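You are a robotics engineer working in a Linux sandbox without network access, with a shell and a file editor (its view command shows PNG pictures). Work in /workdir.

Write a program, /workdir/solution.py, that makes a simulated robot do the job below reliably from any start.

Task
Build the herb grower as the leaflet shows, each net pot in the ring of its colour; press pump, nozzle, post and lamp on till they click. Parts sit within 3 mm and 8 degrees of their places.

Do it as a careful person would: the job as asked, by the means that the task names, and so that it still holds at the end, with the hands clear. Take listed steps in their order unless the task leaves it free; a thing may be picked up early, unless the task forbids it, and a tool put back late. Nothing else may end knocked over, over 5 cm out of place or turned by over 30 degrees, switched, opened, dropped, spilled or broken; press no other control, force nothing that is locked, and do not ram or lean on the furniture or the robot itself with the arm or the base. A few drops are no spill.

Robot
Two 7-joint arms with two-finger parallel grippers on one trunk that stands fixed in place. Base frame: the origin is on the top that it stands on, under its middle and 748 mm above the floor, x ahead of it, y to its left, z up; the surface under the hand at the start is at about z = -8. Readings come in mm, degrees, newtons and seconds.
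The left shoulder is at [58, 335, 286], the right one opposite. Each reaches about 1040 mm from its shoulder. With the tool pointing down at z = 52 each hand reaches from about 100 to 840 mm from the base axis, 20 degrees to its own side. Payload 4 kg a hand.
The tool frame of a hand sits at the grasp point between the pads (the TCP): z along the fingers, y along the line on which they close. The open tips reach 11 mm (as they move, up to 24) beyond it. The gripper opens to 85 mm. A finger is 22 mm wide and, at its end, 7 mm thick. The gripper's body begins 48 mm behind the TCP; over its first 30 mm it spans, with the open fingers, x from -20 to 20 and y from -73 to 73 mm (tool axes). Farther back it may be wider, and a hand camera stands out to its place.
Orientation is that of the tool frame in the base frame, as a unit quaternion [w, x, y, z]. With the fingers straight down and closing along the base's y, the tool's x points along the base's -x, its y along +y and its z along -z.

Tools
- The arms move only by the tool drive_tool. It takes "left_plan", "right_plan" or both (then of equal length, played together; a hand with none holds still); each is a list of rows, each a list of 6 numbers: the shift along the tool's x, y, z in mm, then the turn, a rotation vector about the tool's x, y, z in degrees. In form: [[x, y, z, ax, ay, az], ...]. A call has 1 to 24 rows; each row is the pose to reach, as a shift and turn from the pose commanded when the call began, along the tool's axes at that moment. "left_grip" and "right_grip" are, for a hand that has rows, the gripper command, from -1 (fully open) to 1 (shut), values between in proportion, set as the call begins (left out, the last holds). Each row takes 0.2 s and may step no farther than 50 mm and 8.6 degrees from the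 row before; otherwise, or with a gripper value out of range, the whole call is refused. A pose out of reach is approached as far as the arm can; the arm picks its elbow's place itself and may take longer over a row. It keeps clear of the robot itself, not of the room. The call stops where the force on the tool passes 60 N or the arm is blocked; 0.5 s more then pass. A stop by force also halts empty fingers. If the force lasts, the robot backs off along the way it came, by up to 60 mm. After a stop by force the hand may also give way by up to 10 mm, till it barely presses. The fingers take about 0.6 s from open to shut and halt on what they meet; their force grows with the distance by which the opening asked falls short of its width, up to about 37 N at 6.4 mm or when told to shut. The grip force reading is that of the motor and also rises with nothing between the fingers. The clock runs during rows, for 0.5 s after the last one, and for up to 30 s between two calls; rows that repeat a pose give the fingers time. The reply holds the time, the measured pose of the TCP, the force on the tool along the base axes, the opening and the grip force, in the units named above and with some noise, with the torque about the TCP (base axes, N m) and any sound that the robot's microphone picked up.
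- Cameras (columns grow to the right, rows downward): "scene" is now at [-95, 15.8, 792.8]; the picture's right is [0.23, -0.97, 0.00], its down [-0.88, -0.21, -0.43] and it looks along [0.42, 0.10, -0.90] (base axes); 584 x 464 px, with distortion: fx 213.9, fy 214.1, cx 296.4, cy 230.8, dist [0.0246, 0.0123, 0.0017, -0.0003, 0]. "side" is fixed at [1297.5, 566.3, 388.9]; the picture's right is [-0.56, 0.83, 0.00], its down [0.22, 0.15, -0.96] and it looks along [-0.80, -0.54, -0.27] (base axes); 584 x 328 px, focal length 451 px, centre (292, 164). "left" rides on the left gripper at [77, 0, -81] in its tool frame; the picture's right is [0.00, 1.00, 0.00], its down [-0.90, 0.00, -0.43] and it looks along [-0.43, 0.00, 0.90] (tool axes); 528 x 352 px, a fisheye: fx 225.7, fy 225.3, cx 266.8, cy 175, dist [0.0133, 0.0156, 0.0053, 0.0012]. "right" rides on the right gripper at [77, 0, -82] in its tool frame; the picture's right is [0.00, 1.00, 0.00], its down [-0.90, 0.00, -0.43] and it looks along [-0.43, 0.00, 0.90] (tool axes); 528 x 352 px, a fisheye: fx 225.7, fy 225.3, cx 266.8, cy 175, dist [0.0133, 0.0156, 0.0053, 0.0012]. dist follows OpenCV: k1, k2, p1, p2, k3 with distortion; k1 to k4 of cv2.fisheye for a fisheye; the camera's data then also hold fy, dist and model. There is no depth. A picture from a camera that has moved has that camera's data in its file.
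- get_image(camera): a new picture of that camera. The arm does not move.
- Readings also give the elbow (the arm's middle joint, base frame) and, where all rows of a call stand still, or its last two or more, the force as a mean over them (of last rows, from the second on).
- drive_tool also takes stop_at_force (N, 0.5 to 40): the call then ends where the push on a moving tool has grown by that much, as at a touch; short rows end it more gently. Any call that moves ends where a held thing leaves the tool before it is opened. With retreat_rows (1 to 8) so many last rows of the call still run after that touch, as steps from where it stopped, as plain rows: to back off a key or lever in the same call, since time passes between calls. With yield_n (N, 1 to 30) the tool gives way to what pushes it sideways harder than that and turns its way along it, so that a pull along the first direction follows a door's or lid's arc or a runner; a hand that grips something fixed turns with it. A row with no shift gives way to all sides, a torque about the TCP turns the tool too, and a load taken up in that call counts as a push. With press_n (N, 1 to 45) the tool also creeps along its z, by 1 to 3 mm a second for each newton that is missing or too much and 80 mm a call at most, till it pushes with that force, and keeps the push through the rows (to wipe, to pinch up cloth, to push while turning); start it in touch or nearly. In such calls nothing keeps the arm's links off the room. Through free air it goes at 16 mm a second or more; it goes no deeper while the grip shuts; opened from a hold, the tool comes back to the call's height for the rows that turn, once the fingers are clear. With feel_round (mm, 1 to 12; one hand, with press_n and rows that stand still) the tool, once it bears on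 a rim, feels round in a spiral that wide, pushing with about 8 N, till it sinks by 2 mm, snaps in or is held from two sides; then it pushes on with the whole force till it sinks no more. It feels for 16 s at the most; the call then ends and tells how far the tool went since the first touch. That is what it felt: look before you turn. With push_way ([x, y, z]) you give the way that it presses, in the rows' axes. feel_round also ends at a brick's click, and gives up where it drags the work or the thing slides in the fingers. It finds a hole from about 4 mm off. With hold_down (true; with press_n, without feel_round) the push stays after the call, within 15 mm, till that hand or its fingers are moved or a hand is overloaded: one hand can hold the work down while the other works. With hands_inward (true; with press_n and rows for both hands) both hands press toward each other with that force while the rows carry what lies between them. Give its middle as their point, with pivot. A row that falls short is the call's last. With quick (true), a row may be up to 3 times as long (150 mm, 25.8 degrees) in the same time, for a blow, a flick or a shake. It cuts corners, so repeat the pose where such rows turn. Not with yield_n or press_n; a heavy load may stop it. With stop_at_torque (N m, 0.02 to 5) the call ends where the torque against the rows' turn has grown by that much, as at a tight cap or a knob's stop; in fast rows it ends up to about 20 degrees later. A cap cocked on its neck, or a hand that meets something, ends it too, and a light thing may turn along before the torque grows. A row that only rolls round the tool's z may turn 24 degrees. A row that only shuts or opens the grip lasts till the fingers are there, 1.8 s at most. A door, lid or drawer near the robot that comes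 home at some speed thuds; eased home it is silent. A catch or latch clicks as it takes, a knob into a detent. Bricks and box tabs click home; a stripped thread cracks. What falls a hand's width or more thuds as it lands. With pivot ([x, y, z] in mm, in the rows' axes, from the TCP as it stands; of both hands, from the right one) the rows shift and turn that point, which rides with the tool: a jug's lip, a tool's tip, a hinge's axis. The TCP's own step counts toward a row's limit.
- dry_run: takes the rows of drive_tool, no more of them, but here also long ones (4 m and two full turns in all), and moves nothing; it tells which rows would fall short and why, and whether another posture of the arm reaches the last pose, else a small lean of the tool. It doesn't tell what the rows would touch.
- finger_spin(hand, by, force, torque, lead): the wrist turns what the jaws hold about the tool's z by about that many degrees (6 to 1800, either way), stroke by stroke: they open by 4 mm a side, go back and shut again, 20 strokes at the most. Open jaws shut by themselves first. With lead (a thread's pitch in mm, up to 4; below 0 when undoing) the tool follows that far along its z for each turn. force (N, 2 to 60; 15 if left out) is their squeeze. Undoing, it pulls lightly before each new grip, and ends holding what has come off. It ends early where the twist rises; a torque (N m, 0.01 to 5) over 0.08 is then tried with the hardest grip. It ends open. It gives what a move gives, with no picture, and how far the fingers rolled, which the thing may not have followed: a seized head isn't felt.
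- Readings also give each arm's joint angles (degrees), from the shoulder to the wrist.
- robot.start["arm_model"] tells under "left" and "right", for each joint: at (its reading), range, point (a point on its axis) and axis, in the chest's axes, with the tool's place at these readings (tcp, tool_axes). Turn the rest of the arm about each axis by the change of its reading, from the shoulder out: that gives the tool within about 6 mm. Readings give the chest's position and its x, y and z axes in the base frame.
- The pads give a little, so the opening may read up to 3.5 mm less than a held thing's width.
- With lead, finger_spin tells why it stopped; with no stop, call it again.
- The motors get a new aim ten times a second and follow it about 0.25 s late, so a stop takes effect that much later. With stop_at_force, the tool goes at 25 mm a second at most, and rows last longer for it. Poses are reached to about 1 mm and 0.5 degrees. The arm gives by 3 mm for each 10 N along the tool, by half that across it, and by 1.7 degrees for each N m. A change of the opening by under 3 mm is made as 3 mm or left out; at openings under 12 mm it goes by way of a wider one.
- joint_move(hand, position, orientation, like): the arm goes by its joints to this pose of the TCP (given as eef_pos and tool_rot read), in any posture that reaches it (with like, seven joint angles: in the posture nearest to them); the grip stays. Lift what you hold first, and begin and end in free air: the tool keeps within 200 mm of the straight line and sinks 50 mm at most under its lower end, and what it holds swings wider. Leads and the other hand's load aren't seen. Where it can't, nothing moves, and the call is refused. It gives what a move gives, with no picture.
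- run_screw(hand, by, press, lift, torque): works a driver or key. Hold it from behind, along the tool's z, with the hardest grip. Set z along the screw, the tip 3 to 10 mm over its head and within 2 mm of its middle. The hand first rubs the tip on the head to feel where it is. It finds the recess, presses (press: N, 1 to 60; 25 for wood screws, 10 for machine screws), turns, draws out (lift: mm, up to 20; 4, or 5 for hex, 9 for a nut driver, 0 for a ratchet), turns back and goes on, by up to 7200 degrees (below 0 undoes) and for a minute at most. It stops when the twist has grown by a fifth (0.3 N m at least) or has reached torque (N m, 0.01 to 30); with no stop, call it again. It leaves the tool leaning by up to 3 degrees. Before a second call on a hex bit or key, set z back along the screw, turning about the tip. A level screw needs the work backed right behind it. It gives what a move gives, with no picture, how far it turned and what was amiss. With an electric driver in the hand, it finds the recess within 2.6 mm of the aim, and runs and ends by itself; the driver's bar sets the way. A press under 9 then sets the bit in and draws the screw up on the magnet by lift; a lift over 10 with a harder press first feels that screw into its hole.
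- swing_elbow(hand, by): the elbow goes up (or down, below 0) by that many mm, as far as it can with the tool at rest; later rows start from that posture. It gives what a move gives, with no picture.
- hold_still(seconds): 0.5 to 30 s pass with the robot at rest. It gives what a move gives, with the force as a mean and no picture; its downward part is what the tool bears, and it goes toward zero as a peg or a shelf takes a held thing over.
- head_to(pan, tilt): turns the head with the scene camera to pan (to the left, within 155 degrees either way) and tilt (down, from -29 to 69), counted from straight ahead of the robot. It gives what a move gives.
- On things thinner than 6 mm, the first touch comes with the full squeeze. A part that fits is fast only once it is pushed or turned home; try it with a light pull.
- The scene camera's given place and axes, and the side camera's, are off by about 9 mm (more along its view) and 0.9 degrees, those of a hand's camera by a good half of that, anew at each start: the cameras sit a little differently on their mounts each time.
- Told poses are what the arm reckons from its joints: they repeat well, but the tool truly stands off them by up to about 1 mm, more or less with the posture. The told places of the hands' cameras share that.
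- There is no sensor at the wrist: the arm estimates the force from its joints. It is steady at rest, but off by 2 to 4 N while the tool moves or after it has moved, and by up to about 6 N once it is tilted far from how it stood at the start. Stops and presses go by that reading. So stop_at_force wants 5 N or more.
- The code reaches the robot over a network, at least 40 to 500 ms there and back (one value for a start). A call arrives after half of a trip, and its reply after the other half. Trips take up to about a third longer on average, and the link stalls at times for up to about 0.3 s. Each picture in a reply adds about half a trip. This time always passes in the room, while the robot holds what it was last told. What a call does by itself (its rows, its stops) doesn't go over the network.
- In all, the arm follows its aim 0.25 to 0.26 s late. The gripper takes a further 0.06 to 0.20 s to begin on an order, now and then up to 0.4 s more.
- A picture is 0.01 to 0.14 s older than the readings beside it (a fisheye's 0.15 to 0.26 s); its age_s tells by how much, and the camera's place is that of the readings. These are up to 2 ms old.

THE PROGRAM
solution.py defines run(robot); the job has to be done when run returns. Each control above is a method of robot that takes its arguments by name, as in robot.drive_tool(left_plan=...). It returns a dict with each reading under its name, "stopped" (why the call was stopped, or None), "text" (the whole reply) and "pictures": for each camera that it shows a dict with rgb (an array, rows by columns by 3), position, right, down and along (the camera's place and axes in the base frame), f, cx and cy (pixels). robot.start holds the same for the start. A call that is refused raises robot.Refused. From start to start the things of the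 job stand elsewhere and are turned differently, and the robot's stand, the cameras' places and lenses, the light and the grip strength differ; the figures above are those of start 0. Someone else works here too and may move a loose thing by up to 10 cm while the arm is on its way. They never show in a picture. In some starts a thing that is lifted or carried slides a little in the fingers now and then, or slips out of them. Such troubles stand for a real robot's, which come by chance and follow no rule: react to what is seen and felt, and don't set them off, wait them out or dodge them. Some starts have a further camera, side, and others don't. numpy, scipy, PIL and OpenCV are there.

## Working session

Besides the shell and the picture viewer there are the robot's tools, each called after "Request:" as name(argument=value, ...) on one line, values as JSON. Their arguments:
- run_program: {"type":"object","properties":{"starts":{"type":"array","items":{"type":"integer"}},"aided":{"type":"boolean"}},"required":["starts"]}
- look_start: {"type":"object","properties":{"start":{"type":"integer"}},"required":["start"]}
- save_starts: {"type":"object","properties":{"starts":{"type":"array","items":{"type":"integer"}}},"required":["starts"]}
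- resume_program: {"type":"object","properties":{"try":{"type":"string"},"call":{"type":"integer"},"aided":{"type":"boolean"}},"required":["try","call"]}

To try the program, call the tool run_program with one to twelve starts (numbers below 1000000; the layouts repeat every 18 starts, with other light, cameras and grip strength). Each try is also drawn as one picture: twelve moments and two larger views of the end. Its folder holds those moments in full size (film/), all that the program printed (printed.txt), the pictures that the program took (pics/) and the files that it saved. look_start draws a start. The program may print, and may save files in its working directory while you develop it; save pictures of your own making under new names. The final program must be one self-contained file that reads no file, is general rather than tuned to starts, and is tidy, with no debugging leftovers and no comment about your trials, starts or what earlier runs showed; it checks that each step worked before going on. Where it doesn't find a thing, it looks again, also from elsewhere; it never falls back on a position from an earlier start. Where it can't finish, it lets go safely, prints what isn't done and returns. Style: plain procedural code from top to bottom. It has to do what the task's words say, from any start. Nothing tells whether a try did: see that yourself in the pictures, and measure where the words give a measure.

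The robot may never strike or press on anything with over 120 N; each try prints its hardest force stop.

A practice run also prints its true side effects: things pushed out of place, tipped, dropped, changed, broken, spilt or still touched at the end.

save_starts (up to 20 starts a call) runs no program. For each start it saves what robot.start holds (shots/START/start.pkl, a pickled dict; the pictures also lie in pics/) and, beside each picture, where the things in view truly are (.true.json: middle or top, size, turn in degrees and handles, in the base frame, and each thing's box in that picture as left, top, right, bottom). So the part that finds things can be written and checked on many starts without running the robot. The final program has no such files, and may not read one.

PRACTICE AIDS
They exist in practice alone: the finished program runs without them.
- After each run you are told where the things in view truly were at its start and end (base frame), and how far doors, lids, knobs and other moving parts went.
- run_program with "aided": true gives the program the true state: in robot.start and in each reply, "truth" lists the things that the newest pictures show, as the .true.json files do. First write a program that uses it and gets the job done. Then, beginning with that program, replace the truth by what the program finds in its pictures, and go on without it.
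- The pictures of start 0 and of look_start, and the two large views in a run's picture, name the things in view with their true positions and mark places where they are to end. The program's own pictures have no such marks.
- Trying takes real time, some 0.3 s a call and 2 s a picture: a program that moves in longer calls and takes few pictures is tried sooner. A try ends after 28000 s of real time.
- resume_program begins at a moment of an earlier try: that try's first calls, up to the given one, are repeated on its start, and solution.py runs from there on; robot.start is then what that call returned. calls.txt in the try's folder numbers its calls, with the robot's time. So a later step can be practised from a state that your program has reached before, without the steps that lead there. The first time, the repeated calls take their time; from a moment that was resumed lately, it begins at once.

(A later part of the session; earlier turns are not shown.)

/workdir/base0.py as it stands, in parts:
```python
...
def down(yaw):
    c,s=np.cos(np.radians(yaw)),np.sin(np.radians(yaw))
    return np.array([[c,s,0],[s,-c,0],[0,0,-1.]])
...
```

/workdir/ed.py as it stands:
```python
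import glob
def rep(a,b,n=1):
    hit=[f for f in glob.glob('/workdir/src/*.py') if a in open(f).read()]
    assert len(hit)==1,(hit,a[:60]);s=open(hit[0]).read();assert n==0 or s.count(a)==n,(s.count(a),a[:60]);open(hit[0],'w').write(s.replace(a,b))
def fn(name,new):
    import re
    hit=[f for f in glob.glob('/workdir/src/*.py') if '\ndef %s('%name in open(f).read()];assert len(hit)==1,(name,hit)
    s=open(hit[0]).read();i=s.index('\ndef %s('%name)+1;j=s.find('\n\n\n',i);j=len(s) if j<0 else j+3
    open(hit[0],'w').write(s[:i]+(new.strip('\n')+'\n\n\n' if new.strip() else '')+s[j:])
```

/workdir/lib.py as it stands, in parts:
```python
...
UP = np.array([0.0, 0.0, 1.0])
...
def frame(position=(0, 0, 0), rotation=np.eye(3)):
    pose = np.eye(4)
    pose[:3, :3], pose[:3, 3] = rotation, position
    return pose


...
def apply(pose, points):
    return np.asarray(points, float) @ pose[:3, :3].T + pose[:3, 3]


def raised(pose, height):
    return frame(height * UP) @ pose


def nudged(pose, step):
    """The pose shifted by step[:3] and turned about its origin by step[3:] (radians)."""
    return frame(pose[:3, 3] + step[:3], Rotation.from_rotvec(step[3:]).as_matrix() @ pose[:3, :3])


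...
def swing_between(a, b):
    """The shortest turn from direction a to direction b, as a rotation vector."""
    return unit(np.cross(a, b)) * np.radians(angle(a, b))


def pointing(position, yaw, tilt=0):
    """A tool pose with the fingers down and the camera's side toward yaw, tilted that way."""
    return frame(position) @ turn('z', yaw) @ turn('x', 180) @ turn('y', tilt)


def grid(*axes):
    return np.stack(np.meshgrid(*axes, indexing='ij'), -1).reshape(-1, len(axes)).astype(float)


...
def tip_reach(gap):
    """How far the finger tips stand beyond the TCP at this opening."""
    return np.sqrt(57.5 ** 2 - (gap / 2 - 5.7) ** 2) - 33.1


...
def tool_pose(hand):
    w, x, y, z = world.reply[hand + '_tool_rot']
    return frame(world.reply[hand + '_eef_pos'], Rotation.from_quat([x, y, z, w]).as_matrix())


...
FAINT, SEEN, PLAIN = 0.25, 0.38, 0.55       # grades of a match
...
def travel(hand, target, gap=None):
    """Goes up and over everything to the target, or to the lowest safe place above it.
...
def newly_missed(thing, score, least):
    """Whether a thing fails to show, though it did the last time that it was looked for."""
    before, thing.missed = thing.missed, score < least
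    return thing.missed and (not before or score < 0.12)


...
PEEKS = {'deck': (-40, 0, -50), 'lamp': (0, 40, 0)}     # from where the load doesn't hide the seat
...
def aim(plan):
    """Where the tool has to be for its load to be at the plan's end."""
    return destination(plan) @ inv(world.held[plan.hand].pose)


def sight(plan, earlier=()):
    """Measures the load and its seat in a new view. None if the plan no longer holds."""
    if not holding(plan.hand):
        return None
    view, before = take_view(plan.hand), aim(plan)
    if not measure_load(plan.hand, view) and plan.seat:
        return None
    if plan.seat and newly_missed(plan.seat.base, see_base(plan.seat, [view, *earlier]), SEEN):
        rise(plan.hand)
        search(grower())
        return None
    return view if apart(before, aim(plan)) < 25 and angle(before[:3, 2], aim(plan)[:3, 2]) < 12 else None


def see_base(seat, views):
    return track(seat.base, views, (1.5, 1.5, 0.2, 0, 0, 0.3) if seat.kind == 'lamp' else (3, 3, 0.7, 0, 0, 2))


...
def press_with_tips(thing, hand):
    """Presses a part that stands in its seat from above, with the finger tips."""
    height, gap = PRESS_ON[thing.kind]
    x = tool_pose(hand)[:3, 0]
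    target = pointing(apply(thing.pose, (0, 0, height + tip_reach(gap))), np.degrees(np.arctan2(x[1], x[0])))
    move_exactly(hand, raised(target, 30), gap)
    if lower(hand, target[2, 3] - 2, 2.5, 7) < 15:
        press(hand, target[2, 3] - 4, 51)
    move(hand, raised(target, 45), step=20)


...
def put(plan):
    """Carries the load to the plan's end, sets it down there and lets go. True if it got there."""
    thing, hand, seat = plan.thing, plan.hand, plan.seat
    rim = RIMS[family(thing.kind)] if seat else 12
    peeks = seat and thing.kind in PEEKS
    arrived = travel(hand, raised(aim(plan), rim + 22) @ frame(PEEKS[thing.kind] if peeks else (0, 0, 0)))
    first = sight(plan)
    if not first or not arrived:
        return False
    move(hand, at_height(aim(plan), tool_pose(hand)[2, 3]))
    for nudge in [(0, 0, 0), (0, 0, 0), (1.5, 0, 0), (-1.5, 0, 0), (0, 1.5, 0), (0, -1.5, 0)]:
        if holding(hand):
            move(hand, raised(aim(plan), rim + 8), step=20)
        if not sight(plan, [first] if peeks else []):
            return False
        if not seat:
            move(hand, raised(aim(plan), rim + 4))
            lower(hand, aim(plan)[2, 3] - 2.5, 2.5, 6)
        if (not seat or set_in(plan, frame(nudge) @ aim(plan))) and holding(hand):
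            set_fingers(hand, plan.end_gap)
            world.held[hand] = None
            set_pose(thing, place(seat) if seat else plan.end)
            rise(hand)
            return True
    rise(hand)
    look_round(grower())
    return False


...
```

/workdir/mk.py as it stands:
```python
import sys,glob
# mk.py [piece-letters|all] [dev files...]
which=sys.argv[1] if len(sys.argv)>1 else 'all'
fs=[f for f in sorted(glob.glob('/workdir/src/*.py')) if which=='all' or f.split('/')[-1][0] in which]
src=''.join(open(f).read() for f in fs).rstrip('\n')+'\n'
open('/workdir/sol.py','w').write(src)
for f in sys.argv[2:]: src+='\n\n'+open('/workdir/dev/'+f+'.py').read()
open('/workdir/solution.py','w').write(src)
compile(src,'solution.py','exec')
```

View /workdir/v/a.png

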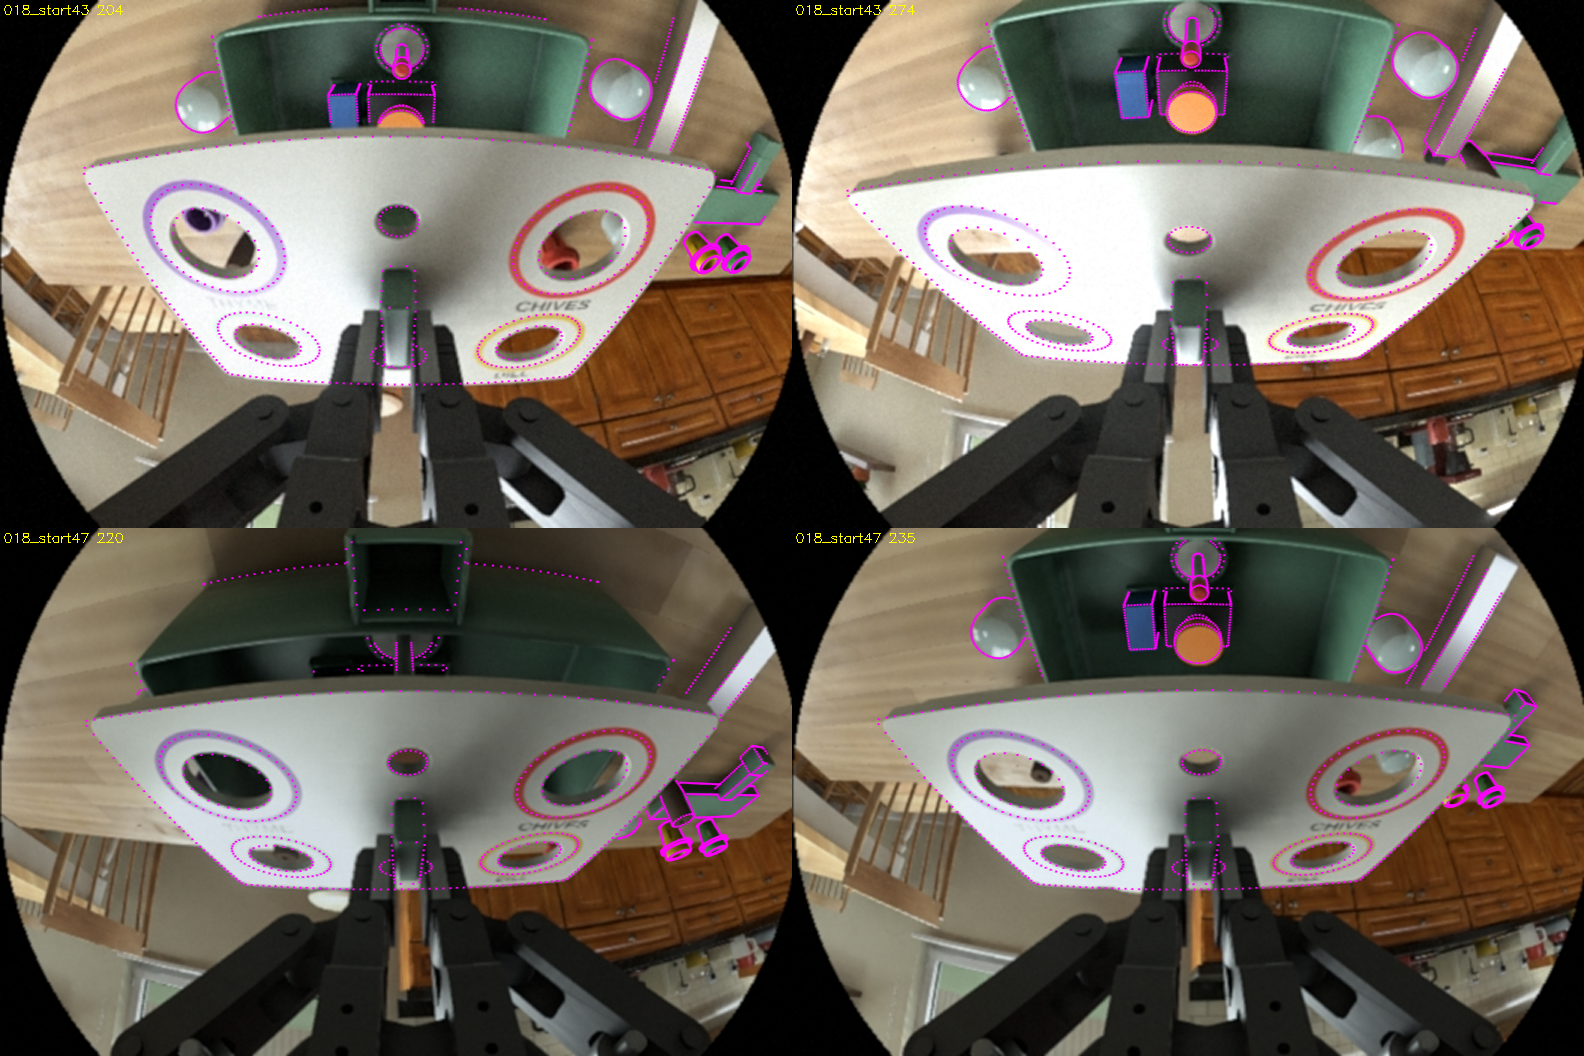

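```bash
cd /workdir && python lg.py 018_43 'cap call' 45 10; python lg.py 018_49 'cap call' 45 12; python tr.py 018_49; python tr.py 018_50; python tr.py 018_53
```

```text
 view 527 right
 <track cap 0.80 0.80 [624.4 -30.4 -0.1 |0 0 y6.8] d[-0.1 0.1 0 |0 0 y-0.5]
 #528 r n1 [623.9 -30.6 32.2 |0.1 -0.1 y7.3] F [-0.7 -0.5 1.9] gap 33.4/29
 #529 r n6 [624.1 -29.9 120.5 |0 -0.1 y7.3] F [-1.2 -1.5 0.5] gap 33.4/30
<take True
 #530 r n7 [512.8 45.3 145.0 |0.1 -0.1 y40.2] F [ 0.2 -0.8 2.2] gap 33.4/29
 view 531 right
 <load right True 0.82 [513.3 45.7 112.3 |0.1 -0.5 y39.6] in tool d [0. 0.1 0.4] rot [-0.2 0.4 0.1]
 <track deck 0.82 0.82 [478.0 39.1 61.5 |0 0 y100.0] d[-0.5 -0.4 -0.5 |0 0 y-0.1]
 #532 r n3 [513.0 45.1 144.7 |0 0.4 y40.7] F [ 0.2 -0.2 2.7] gap 33.4/28
 #533 r n4 [513.8 44.4 113.3 |0 0.4 y40.7] F [ 0.9 -0.1 3. ] gap 33.4/29
 view 534 right
 <load right True 0.76 [513.9 44.9 80.8 |0.4 -0.6 y40.0] in tool d [-0.1 -0.3 -0.2] rot [-0. 0.6 0.1]
 <track deck 0.77 0.77 [478.0 39.0 61.5 |0 0 y100.1] d[0 0 0.0 |0 0 y0.1]
 #535 r n3 [512.9 45.5 109.2 |-0.4 1.0 y40.7] F [ 1.5 -1.8 2.2] gap 33.4/29
 #536 r n2 [514.4 45.0 108.9 |-0.4 1.0 y40.7] F [ 0.9 -1.6 1.7] gap 33.4/29
 #537 r n8 [515.3 45.8 105.4 |-0.4 1.0 y40.7] F [ 0.9 -2. 2.7] gap 33.4/29 STOP row 6 touch
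 >press right 98.54 11
  #538 r n2 [515.0 45.6 105.3 |-0.3 0.8 y40.7] F [ 1.1 -2.2 6.5] gap 33.4/29
  #539 r n2 [515.2 45.8 105.3 |-0.1 0.7 y40.7] F [-0.4 -3.3 11.2] gap 33.4/29
  #540 r n2 [514.7 45.4 105.3 |-0.3 0.9 y40.7] F [ 1.7 -1.6 4.6] gap 33.4/29
 #541 r n3 [513.8 44.7 111.3 |-0.4 1.0 y40.7] F [ 0.4 -0.7 1.1] gap 33.4/29
 view 542 right
 <load right True 0.77 [513.8 44.7 78.8 |-0.2 0.1 y39.9] in tool d [0.1 0.4 0. ] rot [-0.1 -0.2 0.1]
 <track deck 0.76 0.76 [478.5 38.9 61.4 |0 0 y100.1] d[-0.2 -0.5 -0.1 |0 0 y0]
 #543 r n3 [513.6 45.3 109.9 |-0.4 1.0 y41.2] F [ 1.1 -0.7 1.7] gap 33.4/29
 #544 r n8 [513.2 45.7 104.1 |-0.4 1.0 y41.2] F [-0.4 -1.4 1.8] gap 33.4/29 STOP row 5 touch
 >press right 98.50 11
  #545 r n2 [513.3 45.5 100.8 |-0.4 1.0 y41.2] F [-0.7 -1.2 3. ] gap 33.4/29
  #546 r n2 [513.3 45.7 98.0 |-0.4 1.0 y41.2] F [-0.2 -1. 3.2] gap 33.4/29
 #547 r n1 [513.3 45.7 98.0 |-0.4 1.0 y41.2] F [-0.2 -1. 3.4] gap 44.5/0
 #548 r n4 [513.7 45.8 143.8 |-0.4 1.0 y41.2] F [-0.1 -0.9 0.9] gap 44.5/0
<put True
 view 549 right
 <track deck 0.76 0.76 [478.3 39.2 61.4 |0 0 y100.0] d[0.3 0.1 0 |0 0 y0]
 <sits_right cap True 0.73 0.65
>search deck
 #550 r n19 [439.2 38.5 197.2 |0.1 0 y179.9] F [ 0.6 -0.4 2. ] gap 85.1/0
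 #551 986.5s swing r n0 [438.9 38.7 196.2 |0.1 0 y179.8] F [-0.1 -1.4 2.4] gap 85.1/0
 view 552 right
 #553 r n10 [459.1 73.4 197.9 |-0.1 0.3 y120.2] F [-0.9 -1. 2.7] gap 85.1/0
 view 554 right
 #555 r n12 [508.5 63.9 196.3 |0.1 0 y40.1] F [-0.5 0.7 2.6] gap 85.1/0
 view 556 right
 #557 r n15 [497.5 5.3 197.6 |0.2 -0.4 y-60.2] F [1.5 1.3 1.6] gap 85.1/0
(65 lines)
 #445 l n1 [584.4 2.0 25.0 |-0.3 0 y-47.9] F [ 0.8 -1.6 2.3] gap 34.0/39
 #446 l n6 [584.3 1.9 113.5 |-0.3 -0.1 y-47.9] F [ 1.1 -3. 0.1] gap 34.0/39
<take True
 #447 l n7 [448.2 -85.8 136.8 |0 0.1 y-43.3] F [ 2.1 -0.1 2.8] gap 34.0/39
 view 448 left
 <load left True 0.85 [448.2 -85.7 104.0 |0 -0.4 y-5.0] in tool d [ 0.2 -0.4 0.1] rot [0.1 0.6 0. ]
 <track deck 0.75 0.75 [414.8 -76.4 54.7 |0 0 y75.3] d[0.6 -1.2 0 |0 0 y0]
 #449 l n3 [450.0 -85.8 136.9 |-0.1 0.1 y-42.8] F [0.6 0. 2.3] gap 34.0/39
 #450 l n4 [449.3 -85.6 106.8 |0 0.6 y-42.8] F [-0.3 -0.4 1.6] gap 34.0/39
 view 451 left
 <load left True 0.81 [449.3 -85.8 74.2 |-0.1 0 y-4.5] in tool d [ 0.3 0. -0.2] rot [ 0. 0.2 -0. ]
 <track deck 0.76 0.76 [415.6 -76.7 55.1 |0 0 y75.3] d[0 -0.8 0.4 |0 0 y0.0]
 #452 l n3 [450.4 -85.8 102.6 |0 0.6 y-42.8] F [ 0.9 -0.5 1.5] gap 34.0/39
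 #453 l n8 [451.2 -85.9 98.1 |0.1 0.5 y-42.8] F [ 0.9 -0.6 1.1] gap 34.0/38 STOP row 6 touch
 >press left 92.28 11
  #454 l n2 [451.2 -85.8 98.0 |-0.1 0.4 y-42.8] F [-0.2 0.5 5.6] gap 34.0/39
  #455 l n2 [451.2 -85.8 98.0 |-0.1 0.4 y-42.9] F [-1.9 2.1 10.5] gap 34.0/39
  #456 l n2 [451.1 -85.7 97.9 |-0.3 0.1 y-42.9] F [-1.4 2.1 14.2] gap 34.0/39
  #457 l n2 [451.3 -85.9 98.0 |0.1 0.5 y-42.8] F [ 0.7 -0.2 2.3] gap 34.0/38
 #458 l n3 [449.9 -85.5 105.4 |0.2 0.5 y-43.3] F [ 1.1 -1.1 -1.9] gap 34.0/39
 view 459 left
 <load left True 0.79 [450.2 -85.7 72.8 |-0.1 -0.4 y-5.0] in tool d [ 0.2 -0. -0.1] rot [0.1 0.3 0. ]
 <track deck 0.76 0.76 [415.8 -76.7 55.1 |0 0 y75.3] d[0.1 -0.2 0 |0 0 y0]
 #460 l n3 [451.0 -85.6 102.4 |0.6 1.1 y-42.8] F [-0.7 -1.5 1.9] gap 34.0/39
 #461 l n8 [450.7 -85.5 90.5 |0.6 1.1 y-42.8] F [-2.3 -1.8 4.8] gap 34.0/39
 #462 l n1 [451.0 -85.3 89.1 |0.6 1.1 y-42.8] F [ 0. -2.9 2.3] gap 44.5/0
 #463 l n4 [451.1 -85.7 138.0 |0.5 1.0 y-42.8] F [ 0.1 -2.3 -0.8] gap 44.5/0
<put True
 view 464 left
 <track deck 0.75 0.75 [416.3 -76.7 54.8 |0 0 y75.5] d[0.1 -0.5 -0.3 |0 0 y0.1]
 <sits_right cap True 0.72 0.56
>search deck
 #465 l n20 [409.6 -38.1 188.8 |0.1 -0.1 y99.8] F [ 0.9 -1.4 -0.5] gap 85.2/0
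 #466 897.6s swing l n0 [409.9 -38.2 188.3 |0.1 -0.1 y99.8] F [-0.4 -1. -0.5] gap 85.2/0
 view 467 left
 #468 l n15 [455.0 -76.4 189.4 |0.1 0.1 y0.3] F [-0.3 -1.5 0.3] gap 85.2/0
 view 469 left
 #470 l n12 [423.5 -115.2 189.4 |-0.2 0 y-80.2] F [ 1.8 -0.8 -0.3] gap 85.2/0
 #471 907.3s swing l n0 [422.7 -114.7 189.5 |-0.2 0 y-80.2] F [ 1.6 -2.4 1.1] gap 85.2/0
 view 472 left
 #473 l n15 [378.4 -76.5 188.7 |-0.1 0 y-179.9] F [ 0.4 -2.1 1.5] gap 85.2/0
 #474 912.8s swing l n0 [378.1 -76.7 188.9 |-0.1 0 y-179.9] F [ 0.1 -2.8 0.3] gap 85.2/0
 STOP note left hand out of reach, approached as far as the arm can: row 1
 view 475 left
 <track deck 0.79 0.79 [415.6 -76.6 54.8 |0 0 y75.4] d[-0.1 0.7 0 |0 0 y0]
(64 lines)
36 pump: L c7.4 w42 [368 86 28 |28 10 y-72]>[556 439 18 |52 30 y120]; >search pump; pump 57% [313 60 8 |85 28 y18] v4; <take False
55 pump: R c11.9 w42 [318 45 22 |-15 -4 y108]>[401 -393 23 |8 13 y-30]; >search pump; pump 74% [418 -401 8 |-44 -80 y-119] v4
80 pump: L c7.1 w42 [391 -386 18 |-22 -40 y-29]>[408 -397 23 |-22 -39 y150]; load 0.86 d[1,0,2] r[0,5,0]
168 filter: L c2.6 w34 [642 70 33 y-74]>seat; >search tank
198 deck: L c1.8 w10 [367 294 32 |15 3 y-77]>seat; >search deck
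384 dome: R c0.8 w42 [524 70 21 y105]>seat; load 0.65 d[1,1,0] r[0,-8,0]
438 cap: L c0.8 w34 [585 1 25 y-47]>seat; retry; >search deck
518 lamp: L c0.8 w25 [529 273 22 y-12]>seat; END calls 545 clock 1043.0 real 1427 cpu 150
143 filter: L c0.8 w34 [450 693 38 y60]>seat; >search tank
172 deck: L c0.0 w10 [564 493 36 y31]>seat; >search deck
412 dome: L c2.7 w42 [796 245 26 |-2 -15 y-7]>seat; <sits_right dome False 0.67 0.77
441 cap: L c1.7 w34 [699 95 32 |-5 -6 y-37]>seat; >search deck
514 lamp: L c1.1 w25 [715 434 28 y-40]>seat; END calls 537 clock 921.5 real 1277 cpu 124
37 pump: L c11.4 w42 [417 220 28 |5 14 y-21]>[464 460 28 |13 8 y-60]; >search pump; pump 63% [455 477 5 |76 46 y30] v4
155 filter: L c0.8 w34 [657 75 31 y20]>seat; >search tank
183 deck: R c1.4 w10 [268 323 30 |8 0 y91]>seat; >search deck
432 cap: L c0.8 w34 [606 3 23 y-14]>seat; >search deck
504 lamp: L c0.8 w25 [509 312 20 y1]>seat; END calls 528 clock 1130.9 real 1514 cpu 126
```

```bash
cd /workdir && python - <<'E'
from ed import *
rep('''def grid(*axes):''','''def plumb(tool):
    """The tool pose swung so that the fingers point straight down."""
    return nudged(tool, np.r_[0, 0, 0, swing_between(tool[:3, 2], -UP)])


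def grid(*axes):''')
rep("""    peeks = seat and thing.kind in PEEKS
    arrived = travel(hand, raised(aim(plan), rim + 22) @ frame(PEEKS[thing.kind] if peeks else (0, 0, 0)))
""","""    peeks, above = seat and thing.kind in PEEKS, raised(aim(plan), rim + 22)
    arrived = travel(hand, plumb(above) @ frame(PEEKS[thing.kind]) if peeks else above)
""")
rep("""    if plan.seat and newly_missed(plan.seat.base, see_base(plan.seat, [view, *earlier]), SEEN):""",
"""    if plan.seat and newly_missed(plan.seat.base, see_base(plan.seat, [view, *earlier]), FAINT if earlier else SEEN):""")
rep("""    x = tool_pose(hand)[:3, 0]
    target = pointing(apply(thing.pose, (0, 0, height + tip_reach(gap))), np.degrees(np.arctan2(x[1], x[0])))
""","""    target = plumb(frame(apply(thing.pose, (0, 0, height + tip_reach(gap))), tool_pose(hand)[:3, :3]))
""")
E
sleep 420; cat v/t17_0.txt v/t17_1.txt | cut -c1-200
```

```text
old 1 leaflet 0.49 [-47 141 1 t0 y4] pump [532 340 6 t90 y-117] low [] 
old 3 leaflet 0.47 [-36 183 -0 t0 y-5] pump [425 181 -3 t0 y16] low [] 
old 5 leaflet 0.40 [8 210 1 t0 y15] pump [399 -15 -5 t0 y-169] low [] 
old 7 leaflet 0.49 [11 189 -0 t0 y-1] pump [335 186 12 t90 y34] low [] 
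old 10 leaflet 0.46 [-3 203 -0 t0 y-11] pump [333 185 8 t90 y-14] low [] 
old 12 leaflet 0.38 [-6 133 0 t0 y-5] pump [350 -5 9 t90 y-94] low [] 
old 14 leaflet 0.46 [6 178 1 t0 y1] pump [494 261 4 t90 y115] low [] 
old 16 leaflet 0.46 [-33 179 -1 t0 y16] pump [399 141 0 t0 y173] low [] 
014_start1 1 leaflet 0.51 [-47 141 1 t0 y4] pump [531 340 6 t90 y-117] low [] 
old 2 leaflet 0.47 [-13 176 1 t0 y0] pump [414 19 -5 t0 y-6] low [] 
old 4 leaflet 0.47 [-5 189 0 t0 y4] pump [426 135 -0 t0 y-180] low [] 
old 6 leaflet 0.45 [8 175 0 t0 y-7] pump [435 122 -2 t0 y-5] low [] 
old 8 leaflet 0.45 [14 218 -1 t0 y-2] pump [405 348 15 t90 y-86] low [] 
old 11 leaflet 0.44 [7 187 -0 t0 y-4] pump [338 146 17 t90 y-163] low [] 
old 13 leaflet 0.44 [-29 162 -1 t0 y5] pump [360 109 17 t90 y19] low [] 
old 15 leaflet 0.53 [-2 208 0 t0 y-3] pump [445 96 16 t90 y-40] low [] 
old 17 leaflet 0.41 [-9 209 -0 t0 y-0] pump [398 229 14 t90 y69] low [] 
014_start12 12 leaflet 0.38 [-6 133 -0 t0 y-5] pump [350 -5 10 t90 y-94] low [] 
014_start3 3 leaflet 0.42 [-37 184 0 t0 y-5] pump [425 181 -3 t0 y16] low [] 
```

```bash
cd /workdir && cp -r src old/src18 && python mk.py all log drops
```

```text
(no output)
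```

Request:
run_program(starts=[1,2,5,30,32,9])

```text
start 1: the program ran to its end; ended at 2083 s after 1007 calls; force stops 0; side effects: none; picture: runs/019_start1/film.png
truly, at the start (base frame, mm): herb grower tank middle [444.0, 68.0, 26.0], turned 45.0 degrees; filter block middle [759.0, 121.0, 8.0], turned 160.0 degrees; level float middle [620.0, 285.0, 32.0], turned 50.0 degrees; planting deck middle [606.0, 480.0, 5.0], turned -121.0 degrees; green net pot middle [852.0, 252.0, 14.0], turned -36.0 degrees; peat pellet middle [567.0, -39.0, 17.0], turned 140.0 degrees; seedling dome middle [706.0, 144.0, 7.0], turned 50.0 degrees; yellow net pot middle [791.0, 202.0, 14.0], turned -55.0 degrees; peat pellet middle [669.0, 102.0, 17.0], turned 145.0 degrees; seedling dome middle [609.0, 121.0, 7.0], turned 140.0 degrees; purple net pot middle [424.0, -142.0, 14.0], turned -41.0 degrees; peat pellet middle [541.0, -70.0, 17.0], turned 140.0 degrees; seedling dome middle [468.0, -187.0, 7.0], turned 58.0 degrees; red net pot middle [707.0, 65.0, 14.0], turned -124.0 degrees; peat pellet middle [511.0, -132.0, 17.0], turned -179.0 degrees; seedling dome middle [563.0, 159.0, 7.0], turned 140.0 degrees
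truly, at the end (base frame, mm): herb grower tank middle [445.0, 67.0, 26.0], turned 45.0 degrees; filter block middle [429.0, 31.0, 12.0], turned 45.0 degrees; level float middle [424.0, 89.0, 36.0], turned -78.0 degrees; planting deck middle [455.0, 56.0, 66.0], turned 45.0 degrees; green net pot middle [432.0, -6.0, 55.0], turned -65.0 degrees; peat pellet middle [472.0, 123.0, 62.0], turned 117.0 degrees; seedling dome middle [517.0, 79.0, 83.0], turned -31.0 degrees; yellow net pot middle [517.0, 80.0, 55.0], turned -129.0 degrees; peat pellet middle [517.0, 80.0, 62.0], turned 170.0 degrees; seedling dome middle [473.0, 123.0, 83.0], turned 73.0 degrees; purple net pot middle [388.0, 38.0, 55.0], turned -66.0 degrees; peat pellet middle [388.0, 38.0, 62.0], turned 163.0 degrees; seedling dome middle [389.0, 38.0, 83.0], turned 89.0 degrees; red net pot middle [472.0, 123.0, 55.0], turned 167.0 degrees; peat pellet middle [432.0, -5.0, 62.0], turned -159.0 degrees; seedling dome middle [456.0, 55.0, 88.0], turned 118.0 degrees
The herb grower is built.

start 2: the program ran to its end; ended at 3398 s after 1485 calls; force stops 0; side effects: herb grower peat3 on the floor; picture: runs/019_start2/film.png
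truly, at the start (base frame, mm): herb grower tank middle [538.0, -131.0, 30.0], turned 96.0 degrees; filter block middle [648.0, 186.0, 12.0], turned -174.0 degrees; level float middle [541.0, 148.0, 36.0], turned -169.0 degrees; planting deck middle [299.0, 219.0, 9.0], turned -159.0 degrees; green net pot middle [632.0, 322.0, 18.0], turned -7.0 degrees; peat pellet middle [691.0, -131.0, 21.0], turned 120.0 degrees; seedling dome middle [636.0, 130.0, 11.0], turned 96.0 degrees; yellow net pot middle [646.0, 241.0, 18.0], turned 5.0 degrees; peat pellet middle [695.0, -38.0, 21.0], turned -84.0 degrees; seedling dome middle [582.0, 32.0, 11.0], turned -169.0 degrees; purple net pot middle [646.0, -298.0, 18.0], turned 4.0 degrees; peat pellet middle [705.0, -218.0, 21.0], turned -104.0 degrees; seedling dome middle [556.0, -283.0, 11.0], turned 99.0 degrees; red net pot middle [654.0, 68.0, 18.0], turned 2.0 degrees; peat pellet middle [710.0, -290.0, 21.0], turned -96.0 degrees; seedling dome middle [520.0, 23.0, 11.0], turned -173.0 degrees
truly, at the end (base frame, mm): herb grower tank middle [544.0, -131.0, 30.0], turned 96.0 degrees; filter block middle [562.0, -166.0, 16.0], turned 96.0 degrees; level float middle [513.0, -134.0, 40.0], turned 155.0 degrees; planting deck middle [557.0, -130.0, 70.0], turned 96.0 degrees; green net pot middle [591.0, -186.0, 59.0], turned 69.0 degrees; peat pellet middle [591.0, -186.0, 66.0], turned -70.0 degrees; seedling dome middle [636.0, 130.0, 11.0], turned 96.0 degrees; yellow net pot middle [578.0, -67.0, 59.0], turned -24.0 degrees; peat pellet middle [517.0, -75.0, 66.0], turned 19.0 degrees; seedling dome middle [517.0, -76.0, 87.0], turned 84.0 degrees; purple net pot middle [530.0, -193.0, 59.0], turned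 -13.0 degrees; peat pellet middle [529.0, -193.0, 66.0], turned 59.0 degrees; seedling dome middle [530.0, -192.0, 87.0], turned 125.0 degrees; red net pot middle [516.0, -75.0, 59.0], turned -100.0 degrees; peat pellet middle [993.0, -179.0, -733.0], turned 23.0 degrees; seedling dome middle [591.0, -186.0, 87.0], turned 51.0 degrees
The herb grower is built.

start 5: the program ran to its end; ended at 1495 s after 483 calls; force stops 0; side effects: none; picture: runs/019_start5/film.png
truly, at the start (base frame, mm): herb grower tank middle [515.0, -139.0, 30.0], turned 95.0 degrees; filter block middle [629.0, 192.0, 12.0], turned -168.0 degrees; level float middle [446.0, 106.0, 36.0], turned -167.0 degrees; planting deck middle [356.0, 230.0, 9.0], turned 106.0 degrees; green net pot middle [589.0, 331.0, 18.0], turned 8.0 degrees; peat pellet middle [643.0, -97.0, 21.0], turned -165.0 degrees; seedling dome middle [586.0, 127.0, 11.0], turned 103.0 degrees; yellow net pot middle [607.0, 252.0, 18.0], turned 14.0 degrees; peat pellet middle [535.0, 126.0, 21.0], turned -167.0 degrees; seedling dome middle [555.0, 25.0, 11.0], turned -165.0 degrees; purple net pot middle [658.0, -285.0, 18.0], turned 37.0 degrees; peat pellet middle [696.0, -217.0, 21.0], turned 39.0 degrees; seedling dome middle [683.0, -150.0, 11.0], turned -178.0 degrees; red net pot middle [632.0, 69.0, 18.0], turned -70.0 degrees; peat pellet middle [710.0, -260.0, 21.0], turned 95.0 degrees; seedling dome middle [488.0, 10.0, 11.0], turned 178.0 degrees
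truly, at the end (base frame, mm): herb grower tank middle [515.0, -139.0, 30.0], turned 95.0 degrees; filter block middle [629.0, 192.0, 12.0], turned -168.0 degrees; level float middle [446.0, 106.0, 36.0], turned -167.0 degrees; planting deck middle [356.0, 230.0, 9.0], turned 106.0 degrees; green net pot middle [589.0, 331.0, 18.0], turned 8.0 degrees; peat pellet middle [643.0, -97.0, 21.0], turned -165.0 degrees; seedling dome middle [586.0, 127.0, 11.0], turned 103.0 degrees; yellow net pot middle [607.0, 252.0, 18.0], turned 14.0 degrees; peat pellet middle [535.0, 126.0, 21.0], turned -167.0 degrees; seedling dome middle [555.0, 25.0, 11.0], turned -165.0 degrees; purple net pot middle [658.0, -285.0, 18.0], turned 37.0 degrees; peat pellet middle [696.0, -217.0, 21.0], turned 39.0 degrees; seedling dome middle [683.0, -150.0, 11.0], turned -178.0 degrees; red net pot middle [632.0, 69.0, 18.0], turned -70.0 degrees; peat pellet middle [710.0, -260.0, 21.0], turned 95.0 degrees; seedling dome middle [488.0, 10.0, 11.0], turned 178.0 degrees

start 30: the program ran to its end; ended at 1465 s after 466 calls; force stops 0; side effects: none; picture: runs/019_start30/film.png
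truly, at the start (base frame, mm): herb grower tank middle [461.0, -144.0, 33.0], turned 106.0 degrees; filter block middle [592.0, 186.0, 15.0], turned -161.0 degrees; level float middle [624.0, 3.0, 39.0], turned 9.0 degrees; planting deck middle [252.0, 188.0, 13.0], turned -85.0 degrees; green net pot middle [557.0, 309.0, 21.0], turned 49.0 degrees; peat pellet middle [589.0, -70.0, 25.0], turned -168.0 degrees; seedling dome middle [572.0, 126.0, 15.0], turned 101.0 degrees; yellow net pot middle [563.0, 238.0, 21.0], turned 21.0 degrees; peat pellet middle [521.0, 127.0, 25.0], turned -169.0 degrees; seedling dome middle [510.0, 15.0, 15.0], turned -173.0 degrees; purple net pot middle [625.0, -294.0, 21.0], turned 18.0 degrees; peat pellet middle [629.0, -104.0, 25.0], turned -177.0 degrees; seedling dome middle [529.0, -289.0, 15.0], turned 101.0 degrees; red net pot middle [598.0, 58.0, 21.0], turned -6.0 degrees; peat pellet middle [682.0, -290.0, 25.0], turned 97.0 degrees; seedling dome middle [440.0, 9.0, 15.0], turned 126.0 degrees
truly, at the end (base frame, mm): herb grower tank middle [461.0, -145.0, 33.0], turned 106.0 degrees; filter block middle [592.0, 186.0, 15.0], turned -161.0 degrees; level float middle [624.0, 3.0, 39.0], turned 9.0 degrees; planting deck middle [252.0, 188.0, 13.0], turned -85.0 degrees; green net pot middle [557.0, 309.0, 21.0], turned 49.0 degrees; peat pellet middle [589.0, -70.0, 25.0], turned -168.0 degrees; seedling dome middle [572.0, 126.0, 15.0], turned 101.0 degrees; yellow net pot middle [563.0, 238.0, 21.0], turned 21.0 degrees; peat pellet middle [521.0, 127.0, 25.0], turned -169.0 degrees; seedling dome middle [510.0, 15.0, 15.0], turned -173.0 degrees; purple net pot middle [625.0, -294.0, 21.0], turned 18.0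 degrees; peat pellet middle [629.0, -104.0, 25.0], turned -177.0 degrees; seedling dome middle [529.0, -289.0, 15.0], turned 101.0 degrees; red net pot middle [598.0, 58.0, 21.0], turned -6.0 degrees; peat pellet middle [682.0, -290.0, 25.0], turned 97.0 degrees; seedling dome middle [440.0, 9.0, 15.0], turned 126.0 degrees

start 32: the program ran to its end; ended at 603 s after 259 calls; force stops 0; side effects: none; picture: runs/019_start32/film.png
truly, at the start (base frame, mm): herb grower tank middle [488.0, 102.0, 26.0], turned 55.0 degrees; filter block middle [792.0, 182.0, 8.0], turned -128.0 degrees; level float middle [744.0, 213.0, 32.0], turned 144.0 degrees; planting deck middle [565.0, 493.0, 5.0], turned 121.0 degrees; green net pot middle [899.0, 340.0, 14.0], turned -43.0 degrees; peat pellet middle [585.0, -22.0, 17.0], turned -35.0 degrees; seedling dome middle [799.0, 245.0, 7.0], turned 54.0 degrees; yellow net pot middle [835.0, 304.0, 14.0], turned -36.0 degrees; peat pellet middle [710.0, 278.0, 17.0], turned 151.0 degrees; seedling dome middle [647.0, 191.0, 7.0], turned 152.0 degrees; purple net pot middle [468.0, -129.0, 14.0], turned -132.0 degrees; peat pellet middle [658.0, 13.0, 17.0], turned 41.0 degrees; seedling dome middle [428.0, -40.0, 7.0], turned 55.0 degrees; red net pot middle [716.0, 158.0, 14.0], turned -32.0 degrees; peat pellet middle [550.0, -105.0, 17.0], turned 43.0 degrees; seedling dome middle [581.0, 231.0, 7.0], turned -150.0 degrees
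truly, at the end (base frame, mm): herb grower tank middle [488.0, 102.0, 26.0], turned 54.0 degrees; filter block middle [792.0, 182.0, 8.0], turned -128.0 degrees; level float middle [617.0, 139.0, 5.0], turned -151.0 degrees; planting deck middle [565.0, 493.0, 5.0], turned 121.0 degrees; green net pot middle [899.0, 340.0, 14.0], turned -43.0 degrees; peat pellet middle [585.0, -22.0, 17.0], turned -35.0 degrees; seedling dome middle [799.0, 245.0, 7.0], turned 54.0 degrees; yellow net pot middle [835.0, 304.0, 14.0], turned -36.0 degrees; peat pellet middle [710.0, 278.0, 17.0], turned 151.0 degrees; seedling dome middle [647.0, 191.0, 7.0], turned 152.0 degrees; purple net pot middle [468.0, -129.0, 14.0], turned -132.0 degrees; peat pellet middle [658.0, 13.0, 17.0], turned 41.0 degrees; seedling dome middle [428.0, -40.0, 7.0], turned 55.0 degrees; red net pot middle [716.0, 158.0, 14.0], turned -32.0 degrees; peat pellet middle [550.0, -105.0, 17.0], turned 43.0 degrees; seedling dome middle [576.0, 238.0, 7.0], turned -149.0 degrees

start 9: the program ran to its end; ended at 3916 s after 1477 calls; force stops 0; side effects: none; picture: runs/019_start9/film.png
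truly, at the start (base frame, mm): herb grower tank middle [481.0, 85.0, 28.0], turned 102.0 degrees; filter block middle [613.0, 399.0, 10.0], turned -169.0 degrees; level float middle [472.0, 335.0, 34.0], turned -170.0 degrees; planting deck middle [293.0, 426.0, 7.0], turned -61.0 degrees; green net pot middle [588.0, 538.0, 16.0], turned 4.0 degrees; peat pellet middle [623.0, 110.0, 19.0], turned -163.0 degrees; seedling dome middle [586.0, 335.0, 9.0], turned 95.0 degrees; yellow net pot middle [587.0, 464.0, 16.0], turned 4.0 degrees; peat pellet middle [512.0, 341.0, 19.0], turned -170.0 degrees; seedling dome middle [554.0, 241.0, 9.0], turned -167.0 degrees; purple net pot middle [644.0, 28.0, 16.0], turned -178.0 degrees; peat pellet middle [632.0, -96.0, 19.0], turned 72.0 degrees; seedling dome middle [513.0, -75.0, 9.0], turned 100.0 degrees; red net pot middle [615.0, 276.0, 16.0], turned -83.0 degrees; peat pellet middle [583.0, -88.0, 19.0], turned -171.0 degrees; seedling dome middle [444.0, 226.0, 9.0], turned -170.0 degrees
truly, at the end (base frame, mm): herb grower tank middle [432.0, 97.0, 28.0], turned -20.0 degrees; filter block middle [392.0, 97.0, 14.0], turned -20.0 degrees; level float middle [442.0, 126.0, 38.0], turned 18.0 degrees; planting deck middle [427.0, 84.0, 68.0], turned -20.0 degrees; green net pot middle [361.0, 79.0, 57.0], turned -132.0 degrees; peat pellet middle [381.0, 137.0, 64.0], turned 34.0 degrees; seedling dome middle [494.0, 97.0, 85.0], turned 78.0 degrees; yellow net pot middle [474.0, 37.0, 57.0], turned 122.0 degrees; peat pellet middle [474.0, 38.0, 64.0], turned 83.0 degrees; seedling dome middle [360.0, 79.0, 85.0], turned 44.0 degrees; purple net pot middle [381.0, 136.0, 57.0], turned 47.0 degrees; peat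 pellet middle [361.0, 79.0, 64.0], turned -24.0 degrees; seedling dome middle [380.0, 136.0, 85.0], turned 10.0 degrees; red net pot middle [495.0, 96.0, 57.0], turned 177.0 degrees; peat pellet middle [495.0, 97.0, 64.0], turned 34.0 degrees; seedling dome middle [474.0, 38.0, 85.0], turned -11.0 degrees
The herb grower is built.
```

```bash
cd /workdir; cat v/t17_0.txt v/t17_1.txt | awk '{print $1,$2,$4,$5,$6,$9,$16,$17,$18,$19,$20,$21}' | sort -k2,2n | grep -v '^old' | cut -c1-110; python tr.py 019_1 | cut -c1-420
```

```text
014_start1 1 0.51 [-47 141 y4] low []    
014_start2 2 0.48 [-12 176 y0] low []    
014_start3 3 0.42 [-37 184 y-5] low []    
016_start4 4 0.46 [-5 189 y4] low [('tank', 0.45)]   
014_start5 5 0.36 [8 211 y15] low []    
016_start7 7 0.43 [11 190 y-1] low []    
014_start8 8 0.48 [14 219 y-2] low []    
016_start8 8 0.49 [15 219 y-2] low []    
016_start9 9 0.51 [-35 218 y-10] low []    
016_start10 10 0.44 [-3 204 y-11] low []    
014_start12 12 0.38 [-6 133 y-5] low []    
016_start12 12 0.38 [-6 133 y-5] low []    
017_start25 25 0.51 [11 189 y-1] low []    
017_start28 28 0.43 [-3 203 y-11] low []    
017_start29 29 0.46 [5 188 y-4] low []    
018_start30 30 0.36 [-6 134 y-5] low []    
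017_start31 31 0.44 [-30 162 y5] low []    
017_start32 32 0.48 [6 178 y1] low []    
017_start35 35 0.45 [-10 209 y-0] low []    
018_start43 43 0.50 [11 189 y-1] low []    
018_start47 47 0.45 [6 188 y-4] low []    
018_start49 49 0.44 [-30 162 y5] low []    
018_start50 50 0.44 [5 178 y1] low []    
018_start53 53 0.48 [-10 209 y-0] low []    
38 pump: L c11.6 w42 [513 349 22 y-27]>[442 596 22 y-60]; >search pump; pump 70% [453 577 8 |-80 -43 y-152] v4
113 nozzle: L c0.0 w28 [592 -9 30 y-110]>seat; DROP [574 3 78 y20]; HEARD thud; <put False; >search nozzle; nozzle 61% [572 19 0 |-71 17 y102] v4
136 nozzle: R c19.0 w28 [580 29 24 |20 11 y-101]>[342 -270 25 |0 18 y0]; >search nozzle; nozzle 67% [353 -270 0 |2 -72 y-177] v4
205 float: L c0.3 w8 [620 284 79 y23]>seat; DROP [483 150 78 y-47]; <put False; >search float; float 73% [476 148 -6 y21] v4
247 filter: L c2.6 w34 [754 124 31 |-6 -14 y-22]>seat; DROP [607 81 79 |-1 2 y-171]; <put False; >search filter; filter 75% [559 -9 0 |-18 -88 y168] v4
269 filter: >drag; >search filter; filter 71% [605 28 1 |-18 -90 y170] v4
288 filter: L c13.0 w34 [587 32 24 |-2 -1 y-12]>[343 -268 23 y-120]; >search filter; filter 78% [334 -286 0 |-78 46 y59] v4
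314 filter: L c12.2 w34 [342 -270 23 |0 -1 y-120]>[346 -268 23 y-120]; >search filter; filter 78% [353 -259 1 |80 -43 y-116] v4
340 filter: L c12.7 w34 [343 -274 24 |0 -3 y-118]>[259 -195 23 y180]; >search filter; filter 79% [243 -196 0 |-1 90 y1] v4
386 filter: L c0.8 w34 [261 -195 31 y0]>seat; load 0.59 d[2,1,-4] r[0,1,0]; load 0.63 d[0,0,1] r[0,-7,0]; >search tank
417 deck: L c0.9 w10 [606 480 29 y149]>seat; >search deck
447 purple pot: L c0.0 w35 [423 -142 50 y-59]>seat; DROP [388 40 88 y-24]; <put False; >search purple pot; purple pot 69% [389 38 33 |0 -1 y45] v4
472 red pot: L c1.1 w35 [705 67 51 |-3 -7 y-23]>seat; DROP [471 125 87 y-65]; <put False; >search red pot; red pot 67% [472 123 33 |-2 0 y41] v4
515 green pot: L c0.0 w35 [519 609 50 y100]>seat; DROP [490 407 79 y40]; HEARD thud; <put False; >search green pot; green pot 66% [508 401 2 |-46 60 y40] v4
696 dome: L c0.8 w42 [561 160 19 y50]>seat; DROP [484 61 114 y-49]; <put False; >search dome; dome 36% None v4; dome 42% [-5 -29 5 |-7 79 y-14] v19; STOP note left hand out of reach, approached as far as the arm can: row 8 (row 8; STOP note left hand out of reach, approached as far as the arm can: row 1 (row 1; dome 76% [474 8 83 |28 29 y-170] v4
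763 dome: >drag; >search dome; dome 35% None v4; dome 48% [29 -21 -5 |-17 -25 y101] v19; STOP note left hand out of reach, approached as far as the arm can: row 4 (row 4; STOP note left hand out of reach, approached as far as the arm can: row 1 (row 1; dome 34% None v4
822 dome: L c1.4 w42 [706 144 19 y37]>seat; STOP note left hand out of reach, approached as far as the arm can: row 1 (row 1; <take False
823 dome: L c1.4 w42 [706 144 19 y-143]>seat; STOP note left hand out of reach, approached as far as the arm can: row 1 (row 1; <take False
824 dome: L c1.4 w42 [706 144 19 y-53]>seat; <take False
825 dome: L c1.4 w42 [706 144 19 y17]>seat; STOP note left hand out of reach, approached as far as the arm can: row 1 (row 1; <take False
826 dome: L c1.4 w42 [706 144 19 y-33]>seat; STOP note left hand out of reach, approached as far as the arm can: row 1 (row 1; <take False
827 dome: L c1.4 w42 [706 144 19 y-3]>seat; STOP note left hand out of reach, approached as far as the arm can: row 1 (row 1; <take False; STOP GAVE UP dome
828 dome: L c1.7 w42 [706 144 19 y57]>seat; retry
856 cap: L c0.3 w34 [629 29 24 y-102]>seat; DROP [614 32 80 y9]; HEARD thud; <put False; >search cap; cap 79% [604 29 -8 |0 1 y-9] v4; dome 37% None v4
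879 cap: L c0.3 w34 [604 28 24 |0 1 y-39]>seat; >search deck; dome 39% [437 -1 71 |9 -16 y7] v4
930 post: L c0.0 w26 [555 366 166 y90]>seat; >press_with_tips
965 lamp: L c0.8 w25 [702 374 21 y-41]>seat; DROP [700 376 79 y49]; <take False; >search lamp; lamp 68% [693 387 -7 |0 1 y46] v4
984 lamp: L c0.9 w25 [695 385 23 |0 1 y-44]>seat; END calls 1007 clock 2082.7 real 3066 cpu 431
```

```bash
cd /workdir && for s in 5 30 32; do echo "## $s"; python tr.py 019_$s | cut -c1-380; done
```

```text
## 5
37 pump: L c0.3 w42 [399 -15 30 y-79]>seat; DROP [498 -109 82 y76]; <put False; >search pump; pump 34% None v4; pump 42% [130 12 99 |16 45 y-111] v19; pump 25% None v4
100 pump: >search pump; pump 28% None v4; pump 37% None v19; pump 24% None v4
151 pump: >search pump; pump 26% None v4; pump 37% None v19; pump 23% None v4
206 pump: >search pump; pump 24% None v4; pump 38% [550 -92 14 |-85 31 y160] v19; pump 35% None v4
259 pump: >search pump; pump 36% None v4; pump 39% [131 12 108 |15 42 y-116] v19; pump 31% None v4
314 pump: >search pump; pump 49% [555 -74 -3 |1 0 y165] v4; pump 38% [550 -92 14 |-85 31 y160] v19; pump 33% None v4
370 pump: >search pump; pump 36% None v4; pump 44% [27 9 54 |-73 -52 y177] v19; STOP note left hand out of reach, approached as far as the arm can: row 2 (row 2; STOP note left hand out of reach, approached as far as the arm can: row 1 (row 1; pump 32% None v4
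425 pump: >search pump; STOP note left hand out of reach, approached as far as the arm can: row 2 (row 2; STOP note left hand out of reach, approached as far as the arm can: row 1 (row 1; pump 26% None v4; STOP note left hand out of reach, approached as far as the arm can: row 1 (row 1; STOP note left hand out of reach, approached as far as the arm can: row 1 (row 1; pump 39% [
## 30
36 pump: R c12.8 w42 [364 -5 36 y-4]>[504 -431 36 y-90]; DROP [416 -191 102 |62 65 y47]; <put False; >search pump; pump 43% [485 -192 26 |-73 -10 y8] v4; pump 52% [-6 16 45 |-18 50 y-123] v19; STOP note left hand out of reach, approached as far as the arm can: row 4 (row 4; STOP note left hand out of reach, approached as far as the arm can: row 1 (row 1; pump 28% None v4
100 pump: >search pump; STOP note left hand out of reach, approached as far as the arm can: row 4 (row 4; STOP note left hand out of reach, approached as far as the arm can: row 1 (row 1; pump 31% None v4; STOP note left hand out of reach, approached as far as the arm can: row 1 (row 1; STOP note left hand out of reach, approached as far as the arm can: row 1 (row 1; STOP note 
153 pump: >search pump; STOP note left hand out of reach, approached as far as the arm can: row 4 (row 4; STOP note left hand out of reach, approached as far as the arm can: row 1 (row 1; pump 29% None v4; STOP note left hand out of reach, approached as far as the arm can: row 1 (row 1; STOP note left hand out of reach, approached as far as the arm can: row 1 (row 1; STOP note 
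206 pump: >search pump; STOP note left hand out of reach, approached as far as the arm can: row 4 (row 4; STOP note left hand out of reach, approached as far as the arm can: row 1 (row 1; pump 30% None v4; STOP note left hand out of reach, approached as far as the arm can: row 1 (row 1; STOP note left hand out of reach, approached as far as the arm can: row 1 (row 1; STOP note 
259 pump: >search pump; pump 32% None v4; pump 43% [34 30 60 |41 -52 y12] v19; STOP note left hand out of reach, approached as far as the arm can: row 5 (row 5; STOP note left hand out of reach, approached as far as the arm can: row 1 (row 1; pump 27% None v4
310 pump: >search pump; STOP note left hand out of reach, approached as far as the arm can: row 5 (row 5; STOP note left hand out of reach, approached as far as the arm can: row 1 (row 1; pump 28% None v4; STOP note left hand out of reach, approached as far as the arm can: row 1 (row 1; STOP note left hand out of reach, approached as far as the arm can: row 1 (row 1; STOP note 
362 pump: >search pump; STOP note left hand out of reach, approached as far as the arm can: row 5 (row 5; STOP note left hand out of reach, approached as far as the arm can: row 1 (row 1; pump 29% None v4; STOP note left hand out of reach, approached as far as the arm can: row 1 (row 1; STOP note left hand out of reach, approached as far as the arm can: row 1 (row 1; STOP note 
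414 pump: >search pump; STOP note left hand out of reach, approached as far as the arm can: row 5 (row 5; STOP note left hand out of reach, approached as far as the arm can: row 1 (row 1; pump 31% None v4; STOP note left hand out of reach, approached as far as the arm can: row 1 (row 1; STOP note left hand out of reach, approached as far as the arm can: row 1 (row 1; STOP note 
## 32
37 pump: L c7.2 w42 [518 272 26 |-13 27 y25]>[410 692 17 |-52 -30 y-60]; DROP [484 292 100 |-29 81 y102]; <put False; >search pump; pump 72% [489 310 8 |-22 88 y103] v4
101 nozzle: L c0.0 w28 [652 111 30 y-50]>seat; DROP [500 94 71 y-26]; <put False; >search nozzle; nozzle 52% [500 91 43 |-7 -1 y-27] v4
125 nozzle: L c0.3 w28 [499 96 81 |-7 -1 y-77]>seat; load 0.89 d[-2,0,3] r[0,-6,0]
151 float: L c1.5 w8 [742 213 79 |-2 -8 y-11]>seat; DROP [633 176 80 |-1 1 y35]; <put False; >search float; float 73% [607 174 6 |80 44 y-62] v4
173 float: >drag; >search float; float 75% [598 174 5 |80 44 y-60] v4
192 float: >search float; float 75% [598 174 5 |80 44 y-64] v4
203 float: >search float; float 76% [598 174 5 |79 43 y-63] v4
214 float: >search float; float 74% [598 174 5 |79 43 y-64] v4
225 float: >search float; float 74% [598 174 5 |79 44 y-65] v4
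236 float: >search float; float 66% [598 174 5 |79 44 y-62] v4
248 float: >search float; float 78% [598 174 5 |79 44 y-63] v4; STOP GAVE UP float; END calls 259 clock 603.2 real 1032 cpu 193
```

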